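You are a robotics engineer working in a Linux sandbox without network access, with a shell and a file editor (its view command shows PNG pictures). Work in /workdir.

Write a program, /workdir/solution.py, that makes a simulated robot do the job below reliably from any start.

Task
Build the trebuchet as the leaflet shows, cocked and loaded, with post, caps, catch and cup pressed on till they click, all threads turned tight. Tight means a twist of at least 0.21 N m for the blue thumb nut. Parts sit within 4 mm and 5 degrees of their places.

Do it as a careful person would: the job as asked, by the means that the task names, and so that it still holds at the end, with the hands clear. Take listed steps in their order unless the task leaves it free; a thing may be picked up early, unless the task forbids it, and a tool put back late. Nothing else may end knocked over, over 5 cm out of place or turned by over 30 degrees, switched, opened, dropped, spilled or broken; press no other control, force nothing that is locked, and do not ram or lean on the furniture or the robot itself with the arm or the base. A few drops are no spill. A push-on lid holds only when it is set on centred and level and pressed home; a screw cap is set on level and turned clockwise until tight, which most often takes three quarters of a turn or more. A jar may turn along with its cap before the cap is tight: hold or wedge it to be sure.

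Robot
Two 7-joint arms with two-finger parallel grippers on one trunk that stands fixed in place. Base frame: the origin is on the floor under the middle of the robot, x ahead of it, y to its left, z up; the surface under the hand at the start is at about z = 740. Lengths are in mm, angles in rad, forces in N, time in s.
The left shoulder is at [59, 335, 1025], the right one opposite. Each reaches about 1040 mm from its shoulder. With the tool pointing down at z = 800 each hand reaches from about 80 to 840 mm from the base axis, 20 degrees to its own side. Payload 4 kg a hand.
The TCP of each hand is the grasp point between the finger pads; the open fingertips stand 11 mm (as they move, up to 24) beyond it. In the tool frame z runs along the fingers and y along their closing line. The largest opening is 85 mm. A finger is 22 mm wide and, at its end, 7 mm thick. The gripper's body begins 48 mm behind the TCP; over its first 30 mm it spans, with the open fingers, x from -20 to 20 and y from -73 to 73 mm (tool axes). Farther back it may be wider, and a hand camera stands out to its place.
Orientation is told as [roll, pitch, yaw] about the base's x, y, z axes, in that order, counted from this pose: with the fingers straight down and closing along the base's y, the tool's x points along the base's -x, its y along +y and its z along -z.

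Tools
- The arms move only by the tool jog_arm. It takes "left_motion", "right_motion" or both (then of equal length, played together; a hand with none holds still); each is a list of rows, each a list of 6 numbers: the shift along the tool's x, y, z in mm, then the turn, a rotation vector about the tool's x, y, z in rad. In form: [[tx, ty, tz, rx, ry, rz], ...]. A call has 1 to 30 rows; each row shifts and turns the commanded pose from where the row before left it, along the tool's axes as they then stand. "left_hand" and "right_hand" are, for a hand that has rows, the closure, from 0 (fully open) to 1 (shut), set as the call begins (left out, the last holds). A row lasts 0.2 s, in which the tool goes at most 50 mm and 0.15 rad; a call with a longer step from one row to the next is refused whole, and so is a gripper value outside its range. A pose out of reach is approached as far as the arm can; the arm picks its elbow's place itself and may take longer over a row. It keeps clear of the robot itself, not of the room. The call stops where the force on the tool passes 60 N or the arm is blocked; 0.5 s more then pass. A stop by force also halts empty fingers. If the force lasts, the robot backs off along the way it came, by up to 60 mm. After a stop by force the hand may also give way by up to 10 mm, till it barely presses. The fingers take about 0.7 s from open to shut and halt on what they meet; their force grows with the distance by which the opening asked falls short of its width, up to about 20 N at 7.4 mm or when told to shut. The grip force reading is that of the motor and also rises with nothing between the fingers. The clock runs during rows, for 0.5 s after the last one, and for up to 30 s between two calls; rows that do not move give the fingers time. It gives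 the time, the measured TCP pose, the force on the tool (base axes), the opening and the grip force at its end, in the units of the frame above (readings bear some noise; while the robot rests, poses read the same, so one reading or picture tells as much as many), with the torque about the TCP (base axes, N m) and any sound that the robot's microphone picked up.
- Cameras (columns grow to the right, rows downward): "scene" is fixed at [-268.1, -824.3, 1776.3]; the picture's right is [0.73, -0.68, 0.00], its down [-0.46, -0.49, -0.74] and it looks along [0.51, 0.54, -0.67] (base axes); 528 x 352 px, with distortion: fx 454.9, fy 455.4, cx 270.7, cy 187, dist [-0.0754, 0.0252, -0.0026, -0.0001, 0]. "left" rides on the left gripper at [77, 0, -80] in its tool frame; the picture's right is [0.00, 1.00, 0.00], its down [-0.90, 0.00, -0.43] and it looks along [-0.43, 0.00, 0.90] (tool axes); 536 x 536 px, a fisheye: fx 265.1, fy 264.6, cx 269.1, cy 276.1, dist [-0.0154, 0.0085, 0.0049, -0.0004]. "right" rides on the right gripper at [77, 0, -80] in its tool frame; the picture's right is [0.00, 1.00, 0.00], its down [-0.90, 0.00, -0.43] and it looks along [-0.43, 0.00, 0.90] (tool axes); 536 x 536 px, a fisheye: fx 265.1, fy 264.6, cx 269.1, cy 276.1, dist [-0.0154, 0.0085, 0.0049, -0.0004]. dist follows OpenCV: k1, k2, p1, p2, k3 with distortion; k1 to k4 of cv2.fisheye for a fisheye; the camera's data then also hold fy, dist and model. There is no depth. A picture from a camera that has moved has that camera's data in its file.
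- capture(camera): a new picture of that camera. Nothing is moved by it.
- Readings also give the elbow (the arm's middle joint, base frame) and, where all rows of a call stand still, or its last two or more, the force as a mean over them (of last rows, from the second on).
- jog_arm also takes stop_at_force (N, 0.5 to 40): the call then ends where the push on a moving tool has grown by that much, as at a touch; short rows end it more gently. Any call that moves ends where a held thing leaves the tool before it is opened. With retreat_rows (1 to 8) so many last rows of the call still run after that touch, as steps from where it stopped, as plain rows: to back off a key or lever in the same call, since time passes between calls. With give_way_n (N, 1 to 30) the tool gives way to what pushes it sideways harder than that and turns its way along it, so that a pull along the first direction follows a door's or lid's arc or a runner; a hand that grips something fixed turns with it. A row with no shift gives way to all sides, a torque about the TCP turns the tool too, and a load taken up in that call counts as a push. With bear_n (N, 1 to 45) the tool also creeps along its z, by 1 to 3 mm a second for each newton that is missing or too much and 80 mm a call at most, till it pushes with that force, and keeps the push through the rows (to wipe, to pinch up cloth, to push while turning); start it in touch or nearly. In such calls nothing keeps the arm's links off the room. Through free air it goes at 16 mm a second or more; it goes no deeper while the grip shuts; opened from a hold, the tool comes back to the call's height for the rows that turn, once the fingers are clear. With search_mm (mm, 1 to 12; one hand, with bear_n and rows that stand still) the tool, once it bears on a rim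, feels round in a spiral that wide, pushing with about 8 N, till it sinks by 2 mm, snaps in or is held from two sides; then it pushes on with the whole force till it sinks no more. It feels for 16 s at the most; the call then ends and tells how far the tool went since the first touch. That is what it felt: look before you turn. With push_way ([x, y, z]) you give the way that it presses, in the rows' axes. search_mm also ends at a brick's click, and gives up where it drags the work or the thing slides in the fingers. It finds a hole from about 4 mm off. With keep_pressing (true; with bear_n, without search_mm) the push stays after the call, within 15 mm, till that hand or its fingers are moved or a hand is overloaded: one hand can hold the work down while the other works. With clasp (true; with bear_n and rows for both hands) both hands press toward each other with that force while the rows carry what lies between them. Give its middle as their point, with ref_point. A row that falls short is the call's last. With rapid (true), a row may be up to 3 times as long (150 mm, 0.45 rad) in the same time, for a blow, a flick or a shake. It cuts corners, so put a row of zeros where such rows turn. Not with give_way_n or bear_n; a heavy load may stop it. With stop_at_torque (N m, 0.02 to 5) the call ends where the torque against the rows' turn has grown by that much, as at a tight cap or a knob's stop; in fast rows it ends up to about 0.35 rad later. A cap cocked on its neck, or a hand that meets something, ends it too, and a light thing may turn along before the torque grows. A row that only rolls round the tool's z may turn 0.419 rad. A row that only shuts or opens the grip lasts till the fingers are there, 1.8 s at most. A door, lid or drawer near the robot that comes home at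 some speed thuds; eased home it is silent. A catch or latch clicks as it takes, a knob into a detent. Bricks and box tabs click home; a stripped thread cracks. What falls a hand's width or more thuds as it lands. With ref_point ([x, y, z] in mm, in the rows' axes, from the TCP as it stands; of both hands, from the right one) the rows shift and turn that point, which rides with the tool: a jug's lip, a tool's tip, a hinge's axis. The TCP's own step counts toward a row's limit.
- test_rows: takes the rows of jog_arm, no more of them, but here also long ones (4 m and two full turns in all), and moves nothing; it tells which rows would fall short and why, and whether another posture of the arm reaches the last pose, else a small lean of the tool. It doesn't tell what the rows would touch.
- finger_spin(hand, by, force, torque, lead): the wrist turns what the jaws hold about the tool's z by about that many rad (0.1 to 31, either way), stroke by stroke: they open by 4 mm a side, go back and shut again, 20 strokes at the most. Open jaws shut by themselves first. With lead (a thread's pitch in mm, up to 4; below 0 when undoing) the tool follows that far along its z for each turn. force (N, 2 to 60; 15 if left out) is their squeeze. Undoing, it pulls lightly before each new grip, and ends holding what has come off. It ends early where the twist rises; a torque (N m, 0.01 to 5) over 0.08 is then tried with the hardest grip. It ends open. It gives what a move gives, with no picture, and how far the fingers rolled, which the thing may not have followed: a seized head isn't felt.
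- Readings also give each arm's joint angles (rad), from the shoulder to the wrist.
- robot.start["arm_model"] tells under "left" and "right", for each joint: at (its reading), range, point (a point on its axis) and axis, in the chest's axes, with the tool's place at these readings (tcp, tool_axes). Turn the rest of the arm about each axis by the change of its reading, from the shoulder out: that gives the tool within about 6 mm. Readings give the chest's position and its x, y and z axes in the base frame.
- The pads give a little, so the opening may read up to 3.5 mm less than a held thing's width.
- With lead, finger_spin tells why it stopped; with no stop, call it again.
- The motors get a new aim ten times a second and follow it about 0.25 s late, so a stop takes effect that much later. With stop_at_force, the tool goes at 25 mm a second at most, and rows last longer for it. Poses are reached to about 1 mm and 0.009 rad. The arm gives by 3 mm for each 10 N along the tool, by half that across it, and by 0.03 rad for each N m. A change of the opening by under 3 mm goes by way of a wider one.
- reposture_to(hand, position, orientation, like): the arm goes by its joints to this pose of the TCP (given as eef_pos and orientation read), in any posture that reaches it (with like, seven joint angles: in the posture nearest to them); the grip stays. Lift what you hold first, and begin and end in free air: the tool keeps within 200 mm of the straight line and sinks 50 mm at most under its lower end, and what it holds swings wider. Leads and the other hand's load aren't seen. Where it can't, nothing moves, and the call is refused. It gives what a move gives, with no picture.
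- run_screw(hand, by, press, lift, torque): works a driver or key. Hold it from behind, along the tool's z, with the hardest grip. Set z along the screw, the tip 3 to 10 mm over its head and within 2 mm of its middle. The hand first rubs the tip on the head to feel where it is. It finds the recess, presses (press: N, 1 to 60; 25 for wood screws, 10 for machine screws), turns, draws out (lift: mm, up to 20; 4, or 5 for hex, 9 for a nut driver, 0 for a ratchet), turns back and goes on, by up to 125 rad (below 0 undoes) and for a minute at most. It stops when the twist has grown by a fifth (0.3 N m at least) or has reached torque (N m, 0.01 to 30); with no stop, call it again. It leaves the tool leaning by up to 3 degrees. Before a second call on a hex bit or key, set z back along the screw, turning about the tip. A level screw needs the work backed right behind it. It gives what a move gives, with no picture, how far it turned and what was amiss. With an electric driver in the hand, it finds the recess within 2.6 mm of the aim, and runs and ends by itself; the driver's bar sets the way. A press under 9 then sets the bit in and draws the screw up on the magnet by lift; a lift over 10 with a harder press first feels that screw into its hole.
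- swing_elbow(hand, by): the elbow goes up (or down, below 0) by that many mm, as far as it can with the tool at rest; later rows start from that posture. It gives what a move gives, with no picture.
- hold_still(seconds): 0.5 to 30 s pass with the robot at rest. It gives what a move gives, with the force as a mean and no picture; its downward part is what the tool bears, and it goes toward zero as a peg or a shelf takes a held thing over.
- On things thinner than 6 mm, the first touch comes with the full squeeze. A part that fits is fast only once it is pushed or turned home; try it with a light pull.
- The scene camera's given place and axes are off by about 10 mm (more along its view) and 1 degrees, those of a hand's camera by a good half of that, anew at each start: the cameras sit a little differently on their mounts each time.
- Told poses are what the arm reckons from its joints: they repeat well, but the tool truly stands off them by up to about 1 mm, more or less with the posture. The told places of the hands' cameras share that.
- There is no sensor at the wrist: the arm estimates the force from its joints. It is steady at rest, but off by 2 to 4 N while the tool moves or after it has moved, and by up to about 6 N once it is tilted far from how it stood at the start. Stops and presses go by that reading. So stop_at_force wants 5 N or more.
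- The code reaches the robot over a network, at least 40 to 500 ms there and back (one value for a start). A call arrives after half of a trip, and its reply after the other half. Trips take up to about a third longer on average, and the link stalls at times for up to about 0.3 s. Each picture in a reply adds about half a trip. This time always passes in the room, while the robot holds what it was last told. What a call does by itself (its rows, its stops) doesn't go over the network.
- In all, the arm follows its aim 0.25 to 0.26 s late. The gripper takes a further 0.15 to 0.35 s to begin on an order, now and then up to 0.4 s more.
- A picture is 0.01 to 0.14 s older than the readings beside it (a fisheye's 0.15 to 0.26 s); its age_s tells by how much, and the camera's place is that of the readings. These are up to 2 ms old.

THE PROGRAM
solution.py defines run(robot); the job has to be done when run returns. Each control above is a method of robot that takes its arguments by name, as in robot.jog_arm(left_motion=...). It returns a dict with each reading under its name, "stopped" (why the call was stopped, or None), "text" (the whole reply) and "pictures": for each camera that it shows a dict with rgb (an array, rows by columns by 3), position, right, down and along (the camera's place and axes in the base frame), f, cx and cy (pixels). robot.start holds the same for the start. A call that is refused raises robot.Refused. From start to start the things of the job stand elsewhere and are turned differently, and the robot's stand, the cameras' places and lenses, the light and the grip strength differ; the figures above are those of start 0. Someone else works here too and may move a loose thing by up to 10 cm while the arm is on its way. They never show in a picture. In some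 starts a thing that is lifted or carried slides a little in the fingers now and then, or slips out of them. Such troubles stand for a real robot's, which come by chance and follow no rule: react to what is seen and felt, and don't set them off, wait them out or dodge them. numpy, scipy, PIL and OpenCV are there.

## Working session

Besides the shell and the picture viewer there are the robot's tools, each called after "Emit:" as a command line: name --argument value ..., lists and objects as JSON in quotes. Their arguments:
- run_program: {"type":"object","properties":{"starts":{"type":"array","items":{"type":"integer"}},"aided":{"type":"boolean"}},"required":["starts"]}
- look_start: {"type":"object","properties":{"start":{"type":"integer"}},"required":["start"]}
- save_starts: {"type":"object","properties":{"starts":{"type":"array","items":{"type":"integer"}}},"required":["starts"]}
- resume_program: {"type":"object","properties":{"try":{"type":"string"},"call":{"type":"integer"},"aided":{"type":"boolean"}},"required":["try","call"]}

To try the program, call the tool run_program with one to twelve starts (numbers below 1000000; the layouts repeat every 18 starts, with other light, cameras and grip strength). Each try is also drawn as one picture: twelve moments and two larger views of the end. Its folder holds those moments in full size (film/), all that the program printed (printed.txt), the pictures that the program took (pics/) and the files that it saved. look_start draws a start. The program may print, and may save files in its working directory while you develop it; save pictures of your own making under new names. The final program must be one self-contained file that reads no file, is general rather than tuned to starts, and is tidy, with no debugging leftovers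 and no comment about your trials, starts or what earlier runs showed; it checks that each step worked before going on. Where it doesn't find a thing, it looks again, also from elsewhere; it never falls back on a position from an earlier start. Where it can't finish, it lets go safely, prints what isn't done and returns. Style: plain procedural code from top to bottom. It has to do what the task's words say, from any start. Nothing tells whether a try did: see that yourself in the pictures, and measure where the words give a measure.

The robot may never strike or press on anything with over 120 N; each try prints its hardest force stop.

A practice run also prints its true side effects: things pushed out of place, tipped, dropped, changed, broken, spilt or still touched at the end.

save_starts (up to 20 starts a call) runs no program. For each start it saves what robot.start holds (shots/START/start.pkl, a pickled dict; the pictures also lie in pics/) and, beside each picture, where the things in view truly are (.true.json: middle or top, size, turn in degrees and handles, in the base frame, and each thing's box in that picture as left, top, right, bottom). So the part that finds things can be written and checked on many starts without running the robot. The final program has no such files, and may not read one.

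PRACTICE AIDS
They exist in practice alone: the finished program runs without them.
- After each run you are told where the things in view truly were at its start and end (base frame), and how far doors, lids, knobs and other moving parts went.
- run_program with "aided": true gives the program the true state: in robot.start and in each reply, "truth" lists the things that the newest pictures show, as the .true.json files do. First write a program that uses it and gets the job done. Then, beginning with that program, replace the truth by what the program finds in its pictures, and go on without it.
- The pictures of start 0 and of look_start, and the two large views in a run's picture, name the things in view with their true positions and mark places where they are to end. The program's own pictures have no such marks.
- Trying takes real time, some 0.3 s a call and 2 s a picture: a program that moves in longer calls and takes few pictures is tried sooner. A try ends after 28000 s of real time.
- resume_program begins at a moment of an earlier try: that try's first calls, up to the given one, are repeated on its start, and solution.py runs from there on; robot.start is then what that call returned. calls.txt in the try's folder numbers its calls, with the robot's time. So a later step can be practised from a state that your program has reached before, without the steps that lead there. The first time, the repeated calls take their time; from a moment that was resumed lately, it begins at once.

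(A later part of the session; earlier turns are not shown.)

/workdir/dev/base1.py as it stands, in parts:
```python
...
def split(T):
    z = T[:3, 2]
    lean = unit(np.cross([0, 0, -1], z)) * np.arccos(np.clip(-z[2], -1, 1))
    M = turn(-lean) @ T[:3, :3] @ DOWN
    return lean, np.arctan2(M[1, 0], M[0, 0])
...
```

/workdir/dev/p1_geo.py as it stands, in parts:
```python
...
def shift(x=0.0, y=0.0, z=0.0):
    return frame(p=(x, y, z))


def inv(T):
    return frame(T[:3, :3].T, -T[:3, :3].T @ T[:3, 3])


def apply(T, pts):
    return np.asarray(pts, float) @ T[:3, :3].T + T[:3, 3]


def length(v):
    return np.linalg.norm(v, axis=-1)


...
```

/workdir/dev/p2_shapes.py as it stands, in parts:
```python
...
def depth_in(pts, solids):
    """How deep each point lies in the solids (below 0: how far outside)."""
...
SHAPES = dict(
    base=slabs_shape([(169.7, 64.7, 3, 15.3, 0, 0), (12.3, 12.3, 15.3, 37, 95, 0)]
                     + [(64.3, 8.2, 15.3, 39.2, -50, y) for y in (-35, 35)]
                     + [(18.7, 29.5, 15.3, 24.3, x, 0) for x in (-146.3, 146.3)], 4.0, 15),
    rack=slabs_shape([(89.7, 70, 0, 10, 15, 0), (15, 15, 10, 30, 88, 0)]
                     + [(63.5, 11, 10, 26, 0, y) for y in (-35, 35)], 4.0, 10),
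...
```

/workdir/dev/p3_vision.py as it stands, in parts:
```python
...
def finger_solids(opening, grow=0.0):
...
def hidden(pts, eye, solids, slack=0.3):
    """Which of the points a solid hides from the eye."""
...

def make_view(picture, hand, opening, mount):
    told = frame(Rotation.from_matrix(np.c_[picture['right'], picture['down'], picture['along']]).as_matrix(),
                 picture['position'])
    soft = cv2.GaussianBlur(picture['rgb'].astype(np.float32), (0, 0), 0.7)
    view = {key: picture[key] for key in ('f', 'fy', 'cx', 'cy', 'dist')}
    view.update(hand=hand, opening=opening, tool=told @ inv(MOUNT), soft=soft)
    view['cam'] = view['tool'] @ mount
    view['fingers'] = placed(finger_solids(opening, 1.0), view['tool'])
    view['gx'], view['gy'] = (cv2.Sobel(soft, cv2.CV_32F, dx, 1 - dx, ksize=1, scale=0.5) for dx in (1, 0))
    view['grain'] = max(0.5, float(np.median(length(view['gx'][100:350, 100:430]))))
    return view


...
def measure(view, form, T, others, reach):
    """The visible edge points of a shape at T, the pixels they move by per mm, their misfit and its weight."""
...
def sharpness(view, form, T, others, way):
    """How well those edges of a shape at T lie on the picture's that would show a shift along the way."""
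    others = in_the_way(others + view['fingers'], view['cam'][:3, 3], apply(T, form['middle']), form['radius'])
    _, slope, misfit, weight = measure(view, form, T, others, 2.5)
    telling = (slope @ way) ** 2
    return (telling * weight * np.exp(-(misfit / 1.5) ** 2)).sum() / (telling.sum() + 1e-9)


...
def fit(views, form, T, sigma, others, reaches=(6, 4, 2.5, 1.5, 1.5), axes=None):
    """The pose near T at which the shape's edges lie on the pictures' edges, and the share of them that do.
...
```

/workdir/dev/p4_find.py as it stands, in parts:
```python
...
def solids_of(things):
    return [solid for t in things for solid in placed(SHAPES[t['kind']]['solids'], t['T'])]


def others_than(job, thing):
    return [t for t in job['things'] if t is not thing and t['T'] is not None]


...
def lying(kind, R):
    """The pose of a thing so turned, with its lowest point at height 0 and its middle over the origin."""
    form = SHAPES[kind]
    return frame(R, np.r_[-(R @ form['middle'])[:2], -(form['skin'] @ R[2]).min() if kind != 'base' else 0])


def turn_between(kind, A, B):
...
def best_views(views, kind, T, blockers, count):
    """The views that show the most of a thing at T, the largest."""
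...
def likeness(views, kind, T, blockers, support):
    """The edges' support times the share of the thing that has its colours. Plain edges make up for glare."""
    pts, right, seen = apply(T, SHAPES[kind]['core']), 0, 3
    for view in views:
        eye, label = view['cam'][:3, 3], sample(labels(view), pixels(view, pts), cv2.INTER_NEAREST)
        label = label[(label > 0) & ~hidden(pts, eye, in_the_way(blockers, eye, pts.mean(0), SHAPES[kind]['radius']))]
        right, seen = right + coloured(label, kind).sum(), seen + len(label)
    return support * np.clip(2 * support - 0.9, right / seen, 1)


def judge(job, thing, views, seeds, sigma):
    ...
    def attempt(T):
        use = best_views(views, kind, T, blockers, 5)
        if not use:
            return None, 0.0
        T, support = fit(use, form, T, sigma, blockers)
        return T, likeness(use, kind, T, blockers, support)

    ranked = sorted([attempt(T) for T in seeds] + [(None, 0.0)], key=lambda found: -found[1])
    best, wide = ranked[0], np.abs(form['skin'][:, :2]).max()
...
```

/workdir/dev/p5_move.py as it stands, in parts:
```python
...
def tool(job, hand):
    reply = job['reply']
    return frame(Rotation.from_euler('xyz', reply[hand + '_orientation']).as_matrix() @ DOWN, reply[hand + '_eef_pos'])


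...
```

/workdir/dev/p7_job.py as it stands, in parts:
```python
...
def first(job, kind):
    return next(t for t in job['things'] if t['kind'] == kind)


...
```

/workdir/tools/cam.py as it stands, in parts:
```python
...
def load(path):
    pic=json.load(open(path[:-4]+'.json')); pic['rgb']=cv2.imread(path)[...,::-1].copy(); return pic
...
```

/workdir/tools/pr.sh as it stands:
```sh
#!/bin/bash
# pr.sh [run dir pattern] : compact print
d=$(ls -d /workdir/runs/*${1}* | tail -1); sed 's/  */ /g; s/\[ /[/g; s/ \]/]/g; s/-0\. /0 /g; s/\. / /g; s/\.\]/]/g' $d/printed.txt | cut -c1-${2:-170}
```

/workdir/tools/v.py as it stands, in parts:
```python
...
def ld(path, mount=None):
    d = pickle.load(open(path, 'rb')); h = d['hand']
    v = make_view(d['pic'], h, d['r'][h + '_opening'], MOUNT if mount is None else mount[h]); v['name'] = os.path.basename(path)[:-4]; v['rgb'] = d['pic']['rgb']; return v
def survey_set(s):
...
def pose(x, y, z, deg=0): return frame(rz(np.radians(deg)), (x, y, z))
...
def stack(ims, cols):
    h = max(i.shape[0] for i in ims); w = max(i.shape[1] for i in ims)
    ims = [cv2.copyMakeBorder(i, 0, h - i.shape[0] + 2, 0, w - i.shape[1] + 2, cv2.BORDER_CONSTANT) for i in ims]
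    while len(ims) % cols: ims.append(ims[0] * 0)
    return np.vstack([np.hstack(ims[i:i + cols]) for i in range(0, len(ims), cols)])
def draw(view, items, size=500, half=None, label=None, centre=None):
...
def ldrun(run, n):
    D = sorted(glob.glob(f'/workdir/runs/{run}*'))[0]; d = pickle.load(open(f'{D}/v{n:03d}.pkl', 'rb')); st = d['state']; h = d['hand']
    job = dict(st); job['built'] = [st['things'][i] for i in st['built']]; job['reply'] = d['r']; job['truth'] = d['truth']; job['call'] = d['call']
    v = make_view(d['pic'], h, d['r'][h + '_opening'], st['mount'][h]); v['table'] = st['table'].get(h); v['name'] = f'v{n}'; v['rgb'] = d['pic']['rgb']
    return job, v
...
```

```bash
cd /workdir; tools/pr.sh 029_start44 135 | awk '/^\[330s/{f=1} f' | head -9; tools/pr.sh 029_start50 135 | awk '/^\[200s/{f=1} f' | head -10; cat > /tmp/a.py <<'E'
exec(open('/workdir/tools/v.py').read())
ims=[]
for run,n in (('029_start50',24),('029_start50',26),('029_start50',27),('029_start44',34)):
    job,v=ldrun(run,n); j2,_=ldrun(run,n+1)
    t=[t for t in j2['things'] if t['kind']=='tower' and 'grip' in t][-1]
    T = t['T'] if n!=26 else v['tool']@inv(t['grip'])
    ims.append(draw(v,[(SHAPES['tower'],T,solids_of(others_than(j2,t)))],size=560,half=170,centre=(268,268)))
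cv2.imwrite('/tmp/o.png',stack(ims,2))
job,v=ldrun('029_start47',10); print([(t['name'],t['centre'],t['yaw'],t['tilt']) for t in job['truth'] if 'arm' in t['name'] or 'tie' in t['name']])
for s in (37,38,39,40,43):
  for h,n in (('left',12),('right',14)): print(h, ldrun(f'029_start{s}',n)[0]['reply'][h+'_joint angles'])
E
python3 /tmp/a.py
```

```text
[330s c146 v32] down TOUCH [0 -0.2 13.1] r0.4 F [0.7 0.4 1.2]
[331s c147 v32] press 8 {} [0 -1.3 -0.6] F [0 -0.6 7.7]
[348s c148 v32] > jog_arm {'bear_n': 8, 'search_mm': 3} the left tool went since the first touch: [0.5, -0.6, -1.9]
[348s c148 v32] press 8 {'search_mm': 3} [0.5 -0.6 -2] F [-0.6 -0.4 6.6]
[354s c153 v33] judge tower 1 1 q0.58 [536.3 123.3 755.1] y89 t0.2 err[0.1 -9.8 -11.9] tilt15
[359s c156 v34] judge tower 2 1 q0.39 [536.4 129.3 755] y89 t0.2 err[0.2 -3.9 -12] tilt15
[359s c156 v34] judge tower 2 5 q0.40 [536.3 130 768.3] y89 t0.1 err[0.1 -3.1 1.3] tilt15
[359s c156 v34] IS_SEATED True
[359s c156 v34] TAKE tie left cost2.9 w14.0 tips[0 0 1.9] [428.6 233.1 766.4] y11 t0.0 
[200s c95 v23] judge block 1 1 q0.52 [614.7 158.9 784.8] y-90 t0.1 err[-0.3 -0.1 -0.1]
[200s c95 v23] IS_SEATED True
[200s c95 v23] TAKE tower left cost3.8 w27.8 tips[0 -6 135] [638.8 370.4 909.6] y8 t0.8 
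[216s c99 v24] judge tower 1 1 q0.56 [646.4 371.1 750.5] y-82 t0.2 err[0.1 0.1 0.5]
[220s c101 v24] down free [0 -0.9 -0.6] r0.1 F [1.9 1.9 2.3]
[226s c106 v25] taken 28.1 [0.5 0 -0.5]
[236s c110 v26] inhand s0.76 [0 0.1 0.1] [0 0.3 0.2] err[-0.4 0.2 -0.2]
[241s c112 v26] down TOUCH [0.1 0.2 0.2] r0.1 F [0.4 1.8 4.1]
[246s c117 v27] judge tower 1 1 q0.68 [649.9 61.9 754.9] y-90 t0.0 err[-0.1 -0.1 -0.1]
[246s c117 v27] IS_SEATED TrueTraceback (most recent call last):
  File "/tmp/a.py", line 5, in <module>
    t=[t for t in j2['things'] if t['kind']=='tower' and 'grip' in t][-1]
      ~~~~~~~~~~~~~~~~~~~~~~~~~~~~~~~~~~~~~~~~~~~~~~~~~~~~~~~~~~~~~~~^^^^
IndexError: list index out of range
```

View /tmp/o.png

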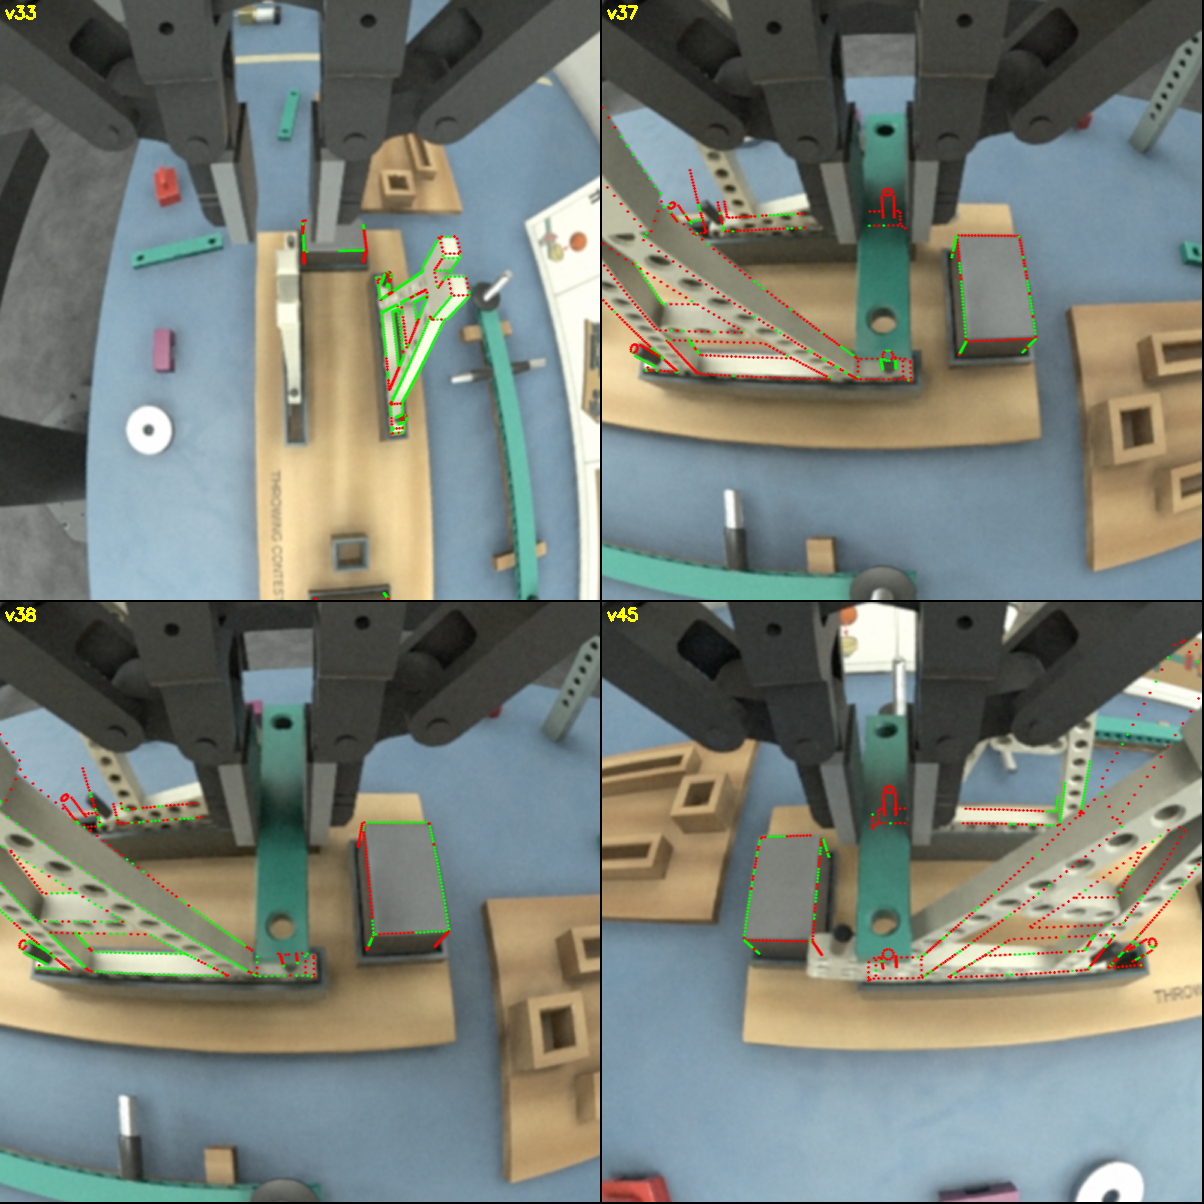

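```bash
cd /workdir; cat > /tmp/a.py <<'E'
exec(open('/workdir/tools/v.py').read())
ims=[]
for run,n in (('029_start50',24),('029_start50',26)):
    job,v=ldrun(run,n); j2,_=ldrun(run,n+1)
    t=[t for t in j2['things'] if t['kind']=='tower'][0]
    T = t['T'] if n!=26 else v['tool']@inv(t['grip'])
    ims.append(draw(v,[(SHAPES['tower'],T,solids_of([o for o in others_than(j2,t) if o['kind']!='tower']))],size=500,half=150,centre=(268,268)))
cv2.imwrite('/tmp/o.png',stack(ims,2))
job,v=ldrun('029_start47',10); print([(t['name'],t['centre'],t['yaw'],t['tilt']) for t in job['truth'] if 'arm' in t['name'] or 'tie' in t['name']])
for s in (37,38,39,40,43):
  print([ldrun(f'029_start{s}',n)[0]['reply'][h+'_joint angles'] for h,n in (('left',12),('right',14))])
E
python3 /tmp/a.py
```

```text
[('cross tie', [407.0, 268.0, 744.0], 167.0, 0), ('cross tie', [440.0, 352.0, 744.0], 87.0, 0), ('throwing arm', [637.0, 77.0, 778.0], 91.0, 3), ('arm catch', [366.0, 346.0, 754.0], -152.0, 0)]
[[-0.356, -0.023, 0.063, 1.84, 0.002, 1.328, 2.857], [-1.705, 0.461, -1.789, 1.812, 0.454, 1.447, 2.278]]
[[-0.232, -0.026, 0.187, 1.843, 0.003, 1.326, 2.859], [-1.761, 0.347, -1.707, 1.81, 0.349, 1.395, 2.424]]
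[[-0.799, -0.012, -0.368, 1.826, -0.005, 1.328, 2.873], [-0.852, -0.009, -0.421, 1.826, -0.003, 1.325, 2.876]]
[[-0.227, -0.028, 0.192, 1.845, 0.002, 1.323, 2.859], [-1.613, 0.595, -1.878, 1.812, 0.567, 1.539, 2.101]]
[[-0.227, -0.031, 0.187, 1.848, 0.003, 1.321, 2.857], [-1.644, 0.539, -1.836, 1.81, 0.524, 1.503, 2.169]]
```

View /tmp/o.png

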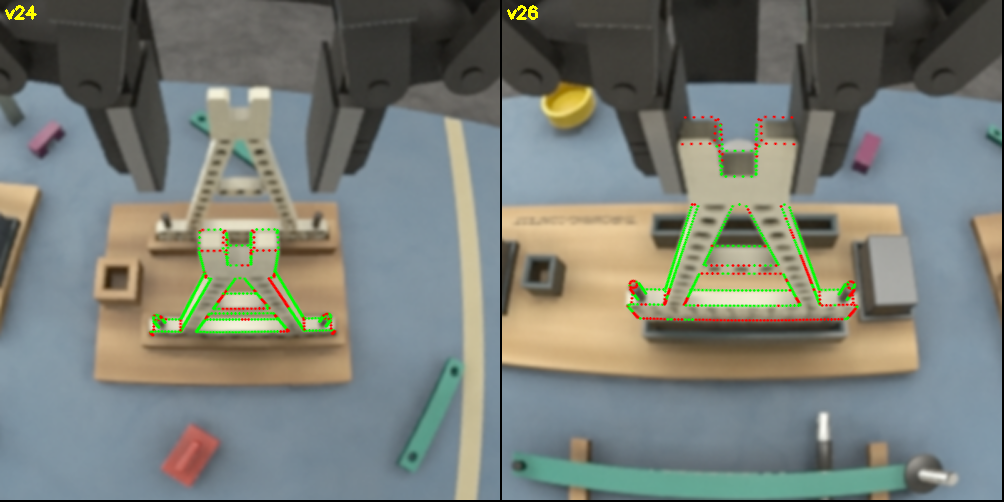

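```bash
cd /workdir
python3 - <<'E'
import re
p='/workdir/dev/p3_vision.py'; s=open(p).read()
old=s[s.index('def make_view'):s.index("    view['fingers']")]
new='''def make_view(picture, hand, tool, opening, mount):
    soft = cv2.GaussianBlur(picture['rgb'].astype(np.float32), (0, 0), 0.7)
    view = {key: picture[key] for key in ('f', 'fy', 'cx', 'cy', 'dist')}
    view.update(hand=hand, tool=tool, cam=tool @ mount, soft=soft)
'''
s=s.replace(old,new).replace("finger_solids(opening, 1.0), view['tool'])","finger_solids(opening, 1.0), tool)"); open(p,'w').write(s)
p='/workdir/tools/v.py'; s=open(p).read()
s=s.replace("make_view(d['pic'], h, d['r'][h + '_opening'],","make_view(d['pic'], h, tool(dict(reply=d['r']), h), d['r'][h + '_opening'],").replace("v['rgb'] = d['pic']['rgb']","v['rgb'] = d['pic']['rgb']; v['opening'] = d['r'][h + '_opening']"); open(p,'w').write(s)
E
cat dev/t_find.py; cat > /tmp/a.py <<'E'
exec(open('/workdir/tools/v.py').read())
job,_=ldrun('029_start47',11)
V=[ldrun('029_start47',n)[1] for n in range(1,11)]
for v in V: v['cam']=v['tool']@job['mount'][v['hand']]; v['table']=job['table'][v['hand']]
t=[t for t in job['things'] if t['kind']=='tie'][1]; bl=solids_of([o for o in others_than(job,t)])
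use=best_views(V,'tie',t['T'],bl,5); ims=[]
for v in use:
    ims.append(draw(v,[(SHAPES['tie'],t['T'],bl)],size=300,half=50)); pts=apply(t['T'],SHAPES['tie']['core']); print(v['name'], (~hidden(pts,v['cam'][:3,3],bl)).sum(), len(pts), len(measure(v,SHAPES['tie'],t['T'],bl,1.5)[0]))
cv2.imwrite('/tmp/o.png',stack(ims,5))
E
python3 /tmp/a.py
```

```text
exec(open('/workdir/tools/v.py').read())
ims = []
for s in map(int, sys.argv[1:]):
    V, truth, B = anyset(s); TT = true_things(truth); job = dict(things=[]); V = [v for v in V if v['name'][1] not in '56']
    job['things'].append(dict(kind='base', T=B)); print('start', s, B[:2, 3])
    for kind in 'leaflet rack tower tower post arm rest ball cup catch cap cap tie tie nut block block disc disc disc ring'.split():
        t = time.time(); th = dict(kind=kind, T=None); c, r = B[:2, 3], (330, 560)
        if kind == 'leaflet': c, r = B[:2, 3] + (300, 0), (100, 150)
        if kind == 'rest': c, r = job['things'][-1]['T'][:2, 3], (60, 110)
        if kind == 'tower':
            y = 35 if len(job['things']) == 3 else -35
            T, q = judge(job, th, V, [job['things'][2]['T'] @ frame(rx(a), (0, y, 10)) for a in np.arange(-0.15, 0.16, 0.05)], (1.5,1.5,1,.05,.05,.02))
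        else: T, q = find(job, th, V, c, r)
        th['T'] = T
        if T is None: print('   ', kind, 'NONE'); continue
        job['things'].append(th)
        tr = [U for k, U in TT if k == kind]; e = ''
        if tr: U = min(tr, key=lambda U: length(U[:3, 3] - T[:3, 3])); e = f"err {(middle(th) - middle(dict(kind=kind, T=U))).round(1)} {np.degrees(turn_between(kind, T, U)):.1f}"
        print(f'    {kind:8s} {q:.2f} {T[:3, 3].round(0)} {yawof(T):.0f} {e} t {time.time() - t:.1f}')
    for i in (2, 4, 10): ims.append(draw(V[i], [(SHAPES[t['kind']], t['T'], solids_of(others_than(job, t))) for t in job['things']], half=268))
cv2.imwrite('tmp/a.png', stack(ims, 3))Traceback (most recent call last):
  File "/tmp/a.py", line 9, in <module>
    cv2.imwrite('/tmp/o.png',stack(ims,5))
                             ~~~~~^^^^^^^
  File "<string>", line 13, in stack
ValueError: max() iterable argument is empty
```

View /tmp/o.png

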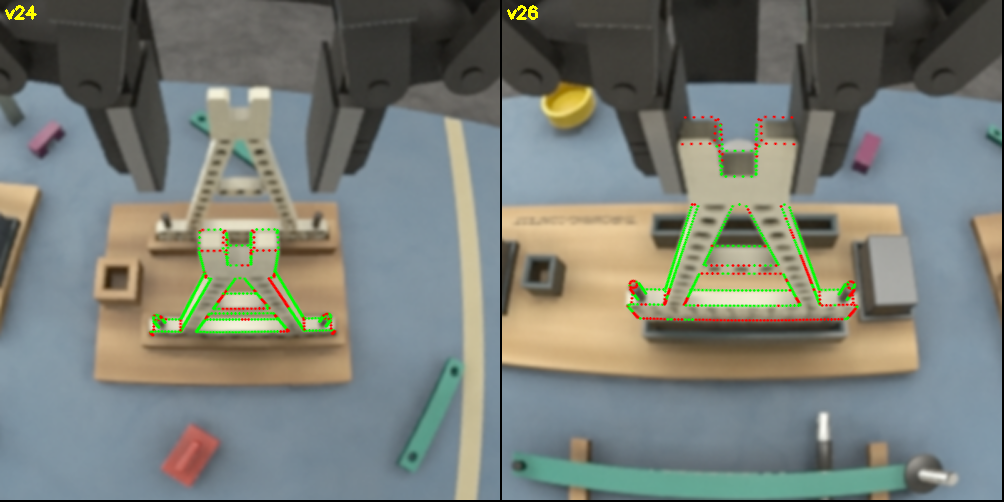

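```bash
cd /workdir; python3 - <<'E'
p='/workdir/dev/p4_find.py'; s=open(p).read()
s=s.replace('''    """The edges' support times the share of the thing that has its colours. Plain edges make up for glare."""
''','''    """The edges' support times the share of the thing that has its colours.

    Plain edges make up for glare. A thing that would be nearly all hidden counts for little."""
''').replace("    return support * np.clip(2 * support - 0.9, right / seen, 1)","    return support * np.clip(2 * support - 0.9, right / seen, 1) * min(1, 4 * seen / len(pts))")
s=s.replace('''    form = SHAPES[kind]

    def attempt(T):
        use = best_views''','''    form, twins = SHAPES[kind], solids_of([t for t in others_than(job, thing) if t['kind'] == kind])

    def attempt(T):
        use = best_views''').replace('''        T, support = fit(use, form, T, sigma, blockers)
        return T, likeness''','''        T, support = fit(use, form, T, sigma, blockers)
        if np.mean(depth_in(apply(T, form['core']), twins) > 0) > 0.15:
            return None, 0.0
        return T, likeness''')
s=s.replace("seen = apply(T, SHAPES[kind]['core']), 0, 3","seen = apply(T, SHAPES[kind]['core']), 0, 1").replace("right / seen, 1) * min","right / (seen + 2), 1) * min")
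open(p,'w').write(s)
E
python3 - <<'E'
exec(open('/workdir/tools/v.py').read())
print({k:len(f['core']) for k,f in SHAPES.items()})
for D in sorted(glob.glob('/workdir/runs/02[789]_start*')):
    F=sorted(glob.glob(D+'/v*.pkl'))
    if 'is built' not in open(D+'/printed.txt').read(): continue
    tr={}
    for f in F[-3:]:
        got={}
        for t in pickle.load(open(f,'rb'))['truth']: got.setdefault(t['name'],[]).append(t)
        for k,v in got.items():
            if len(v)>=len(tr.get(k,[])): tr[k]=v
    b=tr['trebuchet base'][0]; B=pose(*b['centre'][:2],740,b['yaw']); o=D[-7:]
    st=pickle.load(open(F[-1],'rb'))['state']; B=st['things'][0]['T']
    for k in ('throwing arm','counterweight disc','contest ball','bearing cap','ballast block','arm catch'):
        o+=' '+k.split()[-1]+''.join(str(np.round(apply(inv(B),t['centre'])[:2]).astype(int))+(f"t{t['tilt']}" if t['tilt'] else '') for t in tr.get(k,[]))
    print(o)
E
```

```text
{'base': 120, 'rack': 120, 'rest': 120, 'block': 120, 'tower': 120, 'tie': 120, 'post': 120, 'arm': 120, 'catch': 120, 'cap': 120, 'disc': 120, 'nut': 120, 'cup': 120, 'ball': 120, 'ring': 120, 'leaflet': 120}
start19 arm[14  0] disc[-115   -2][-116   -2][-116   -3] ball[148   2]t1 cap[-52  35][-51 -35] block[-148    0][144   0] catch[93  0]
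_start0 arm[15 -1] disc[-115   -1][-115   -1][-115   -1] ball[150  -1]t1 cap[-51 -37][-51  34] block[-147   -1][146  -1] catch[94  0]
start23 arm[16  1] disc[-115    0][-114    0][-114    0] ball[151   1]t3 cap[-50  36][-49 -35] block[-146    0][147   1] catch[95  0]
start24 arm[16  2] disc[-114    1][-114    1][-114    1] ball[152   2]t63 cap[-49 -34][-49  36] block[-146    0][147   0] catch[95  1]
start37 arm[15  2] disc[-115    2][-114    3][-115    2] ball[150   2]t1 cap[-50  36][-50 -34] block[-148    1][146   1] catch[95  1]
start38 arm[14  0] disc[-115    0][-116    0][-115    0] ball[149   1]t1 cap[-50  35][-51 -35] block[145   1][-148    1] catch[94  0]
start39 arm[15  0] disc[-115   -2][-115   -2][-114   -2] ball[151   2] cap[-49 -35][-50  35] block[-147    0][146   0] catch[95  0]
start40 arm[15  1] disc[-114    0][-115    0][-114    0] ball[150   2]t1 cap[-50 -34][-50  36] block[-146    1][147   1] catch[95  1]
start43 arm[14  0] disc[-116   -1][-116   -1][-116   -1] ball[150   1]t1 cap[-51  35][-50 -35] block[146   0][-147    0] catch[95  0]
start45 arm[15  0] disc[-115   -3][-115   -2][-115   -3] ball[150   2]t1 cap[-50 -36][-50  35] block[147   0][-146    0] catch[95  0]
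start46 arm[15  0] disc[-115    0][-115   -1][-115    0] ball[150   1] cap[-51  35][-50 -35] block[-147    1][146   1] catch[94  0]
start49 arm[15 -1] disc[-115   -1][-114   -1][-115   -1] ball[150  -1]t1 cap[-50 -35][-49  35] block[-146    1][147   0] catch[95 -1]
```

```bash
cd /workdir; cat > /tmp/a.py <<'E'
exec(open('/workdir/tools/v.py').read())
import re
rng=np.random.default_rng(1); good=[]; bad=[]
for s in (37,38,39,40,43,45,46,49):
    L=open(f'/workdir/runs/029_start{s}/printed.txt').read()
    ns=[int(m) for m in re.findall(r'v(\d+)\]   inhand', L)]
    g=[]
    for n in ns:
        job,v=ldrun(f'029_start{s}',n); B=first(job,'base')
        j2,_=ldrun(f'029_start{s}',n+1)
        part=[t for t,u in zip(job['things'],j2['things']) if 'grip' in t and not any(t is b for b in job['built'])]
        for p in part[-1:]: p['T']=v['tool']@inv(p['grip'])
        bl=solids_of(others_than(job,B)); sg=(3, 3, 0.3, 5e-4, 5e-4, 0.02)
        g.append(fit([v],SHAPES['base'],B['T'],sg,bl)[1])
        a=rng.uniform(0,7); d=rng.choice([10,15,25,50,90]); D=shift(d*np.cos(a),d*np.sin(a))
        for t in [B]+job['built']: t['T']=D@t['T']
        T,q=fit([v],SHAPES['base'],B['T'],sg,solids_of(others_than(job,B)))
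        bad.append((round(q,2),d,round(np.degrees(a))%180,round(length((inv(D)@B['T']-T)[:3,3]))))
    print(s,np.sort(g)[:5], np.median(g))
print(sorted(bad)[::-1][:22])
E
python3 /tmp/a.py | sed 's/np.float64//g; s/np.int64//g'
```

```text
37 [0.5  0.53 0.6  0.65 0.65] 0.7840181437105532
38 [0.65 0.7  0.74 0.75 0.76] 0.8249010873006342
39 [0.67 0.72 0.72 0.74 0.79] 0.8285772691546955
40 [0.64 0.7  0.7  0.72 0.73] 0.8102844234439697
43 [0.67 0.68 0.68 0.73 0.73] 0.7851007789353395
45 [0.63 0.7  0.74 0.77 0.77] 0.7952822965854301
46 [0.69 0.75 0.76 0.76 0.78] 0.8347490602566031
49 [0.67 0.69 0.73 0.75 0.76] 0.8294491794153886
[(0.72, (10), 114, 9), (0.69, (10), 91, 11), (0.66, (10), 70, 6), (0.65, (10), 79, 5), (0.62, (15), 93, 12), (0.6, (25), 79, 22), (0.59, (15), 97, 18), (0.57, (15), 103, 13), (0.54, (25), 84, 25), (0.54, (15), 63, 11), (0.53, (10), 124, 5), (0.5, (50), 98, 53), (0.5, (25), 82, 24), (0.49, (10), 122, 10), (0.49, (10), 81, 5), (0.47, (15), 51, 8), (0.47, (10), 40, 4), (0.46, (50), 97, 48), (0.45, (15), 54, 18), (0.41, (25), 77, 22), (0.41, (15), 20, 14), (0.39, (10), 29, 7)]
```

```bash
cd /workdir; python3 - <<'E'
s=open('/tmp/a.py').read()
s=s.replace("g.append(fit([v],SHAPES['base'],B['T'],sg,bl)[1])","T=fit([v],SHAPES['base'],B['T'],sg,bl)[0]; g.append(min(sharpness(v,SHAPES['base'],T,bl,T[:3,i]) for i in (0,1)))")
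s=s.replace("        bad.append","        q=min(sharpness(v,SHAPES['base'],T,solids_of(others_than(job,B)),T[:3,i]) for i in (0,1))\n        if length((inv(D)@B['T']-T)[:3,3])>2: bad.append")
open('/tmp/a.py','w').write(s)
E
python3 /tmp/a.py | sed 's/np.float64//g; s/np.int64//g'
```

```text
37 [0.57 0.62 0.7  0.72 0.73] 0.7747110303642302
38 [0.73 0.74 0.75 0.77 0.78] 0.8032803825699661
39 [0.61 0.74 0.74 0.75 0.78] 0.821220248245307
40 [0.71 0.72 0.72 0.75 0.76] 0.808427179388518
43 [0.69 0.69 0.73 0.74 0.77] 0.7909403399892029
45 [0.63 0.69 0.72 0.74 0.75] 0.8176812523548684
46 [0.7  0.75 0.75 0.78 0.79] 0.817699864022965
49 [0.69 0.75 0.76 0.77 0.77] 0.8087187781338042
[((0.55), (15), 51, 8), ((0.53), (10), 29, 7), ((0.5), (15), 153, 9), ((0.46), (10), 163, 9), ((0.45), (10), 79, 5), ((0.45), (10), 40, 4), ((0.44), (25), 179, 26), ((0.44), (10), 151, 9), ((0.42), (15), 54, 18), ((0.42), (15), 3, 13), ((0.41), (15), 63, 11), ((0.41), (10), 142, 7), ((0.41), (10), 124, 5), ((0.39), (15), 97, 18), ((0.39), (10), 44, 7), ((0.39), (10), 22, 5), ((0.38), (15), 157, 16), ((0.37), (15), 168, 16), ((0.36), (15), 20, 14), ((0.36), (10), 26, 10), ((0.35), (90), 94, 86), ((0.35), (15), 53, 14)]
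```

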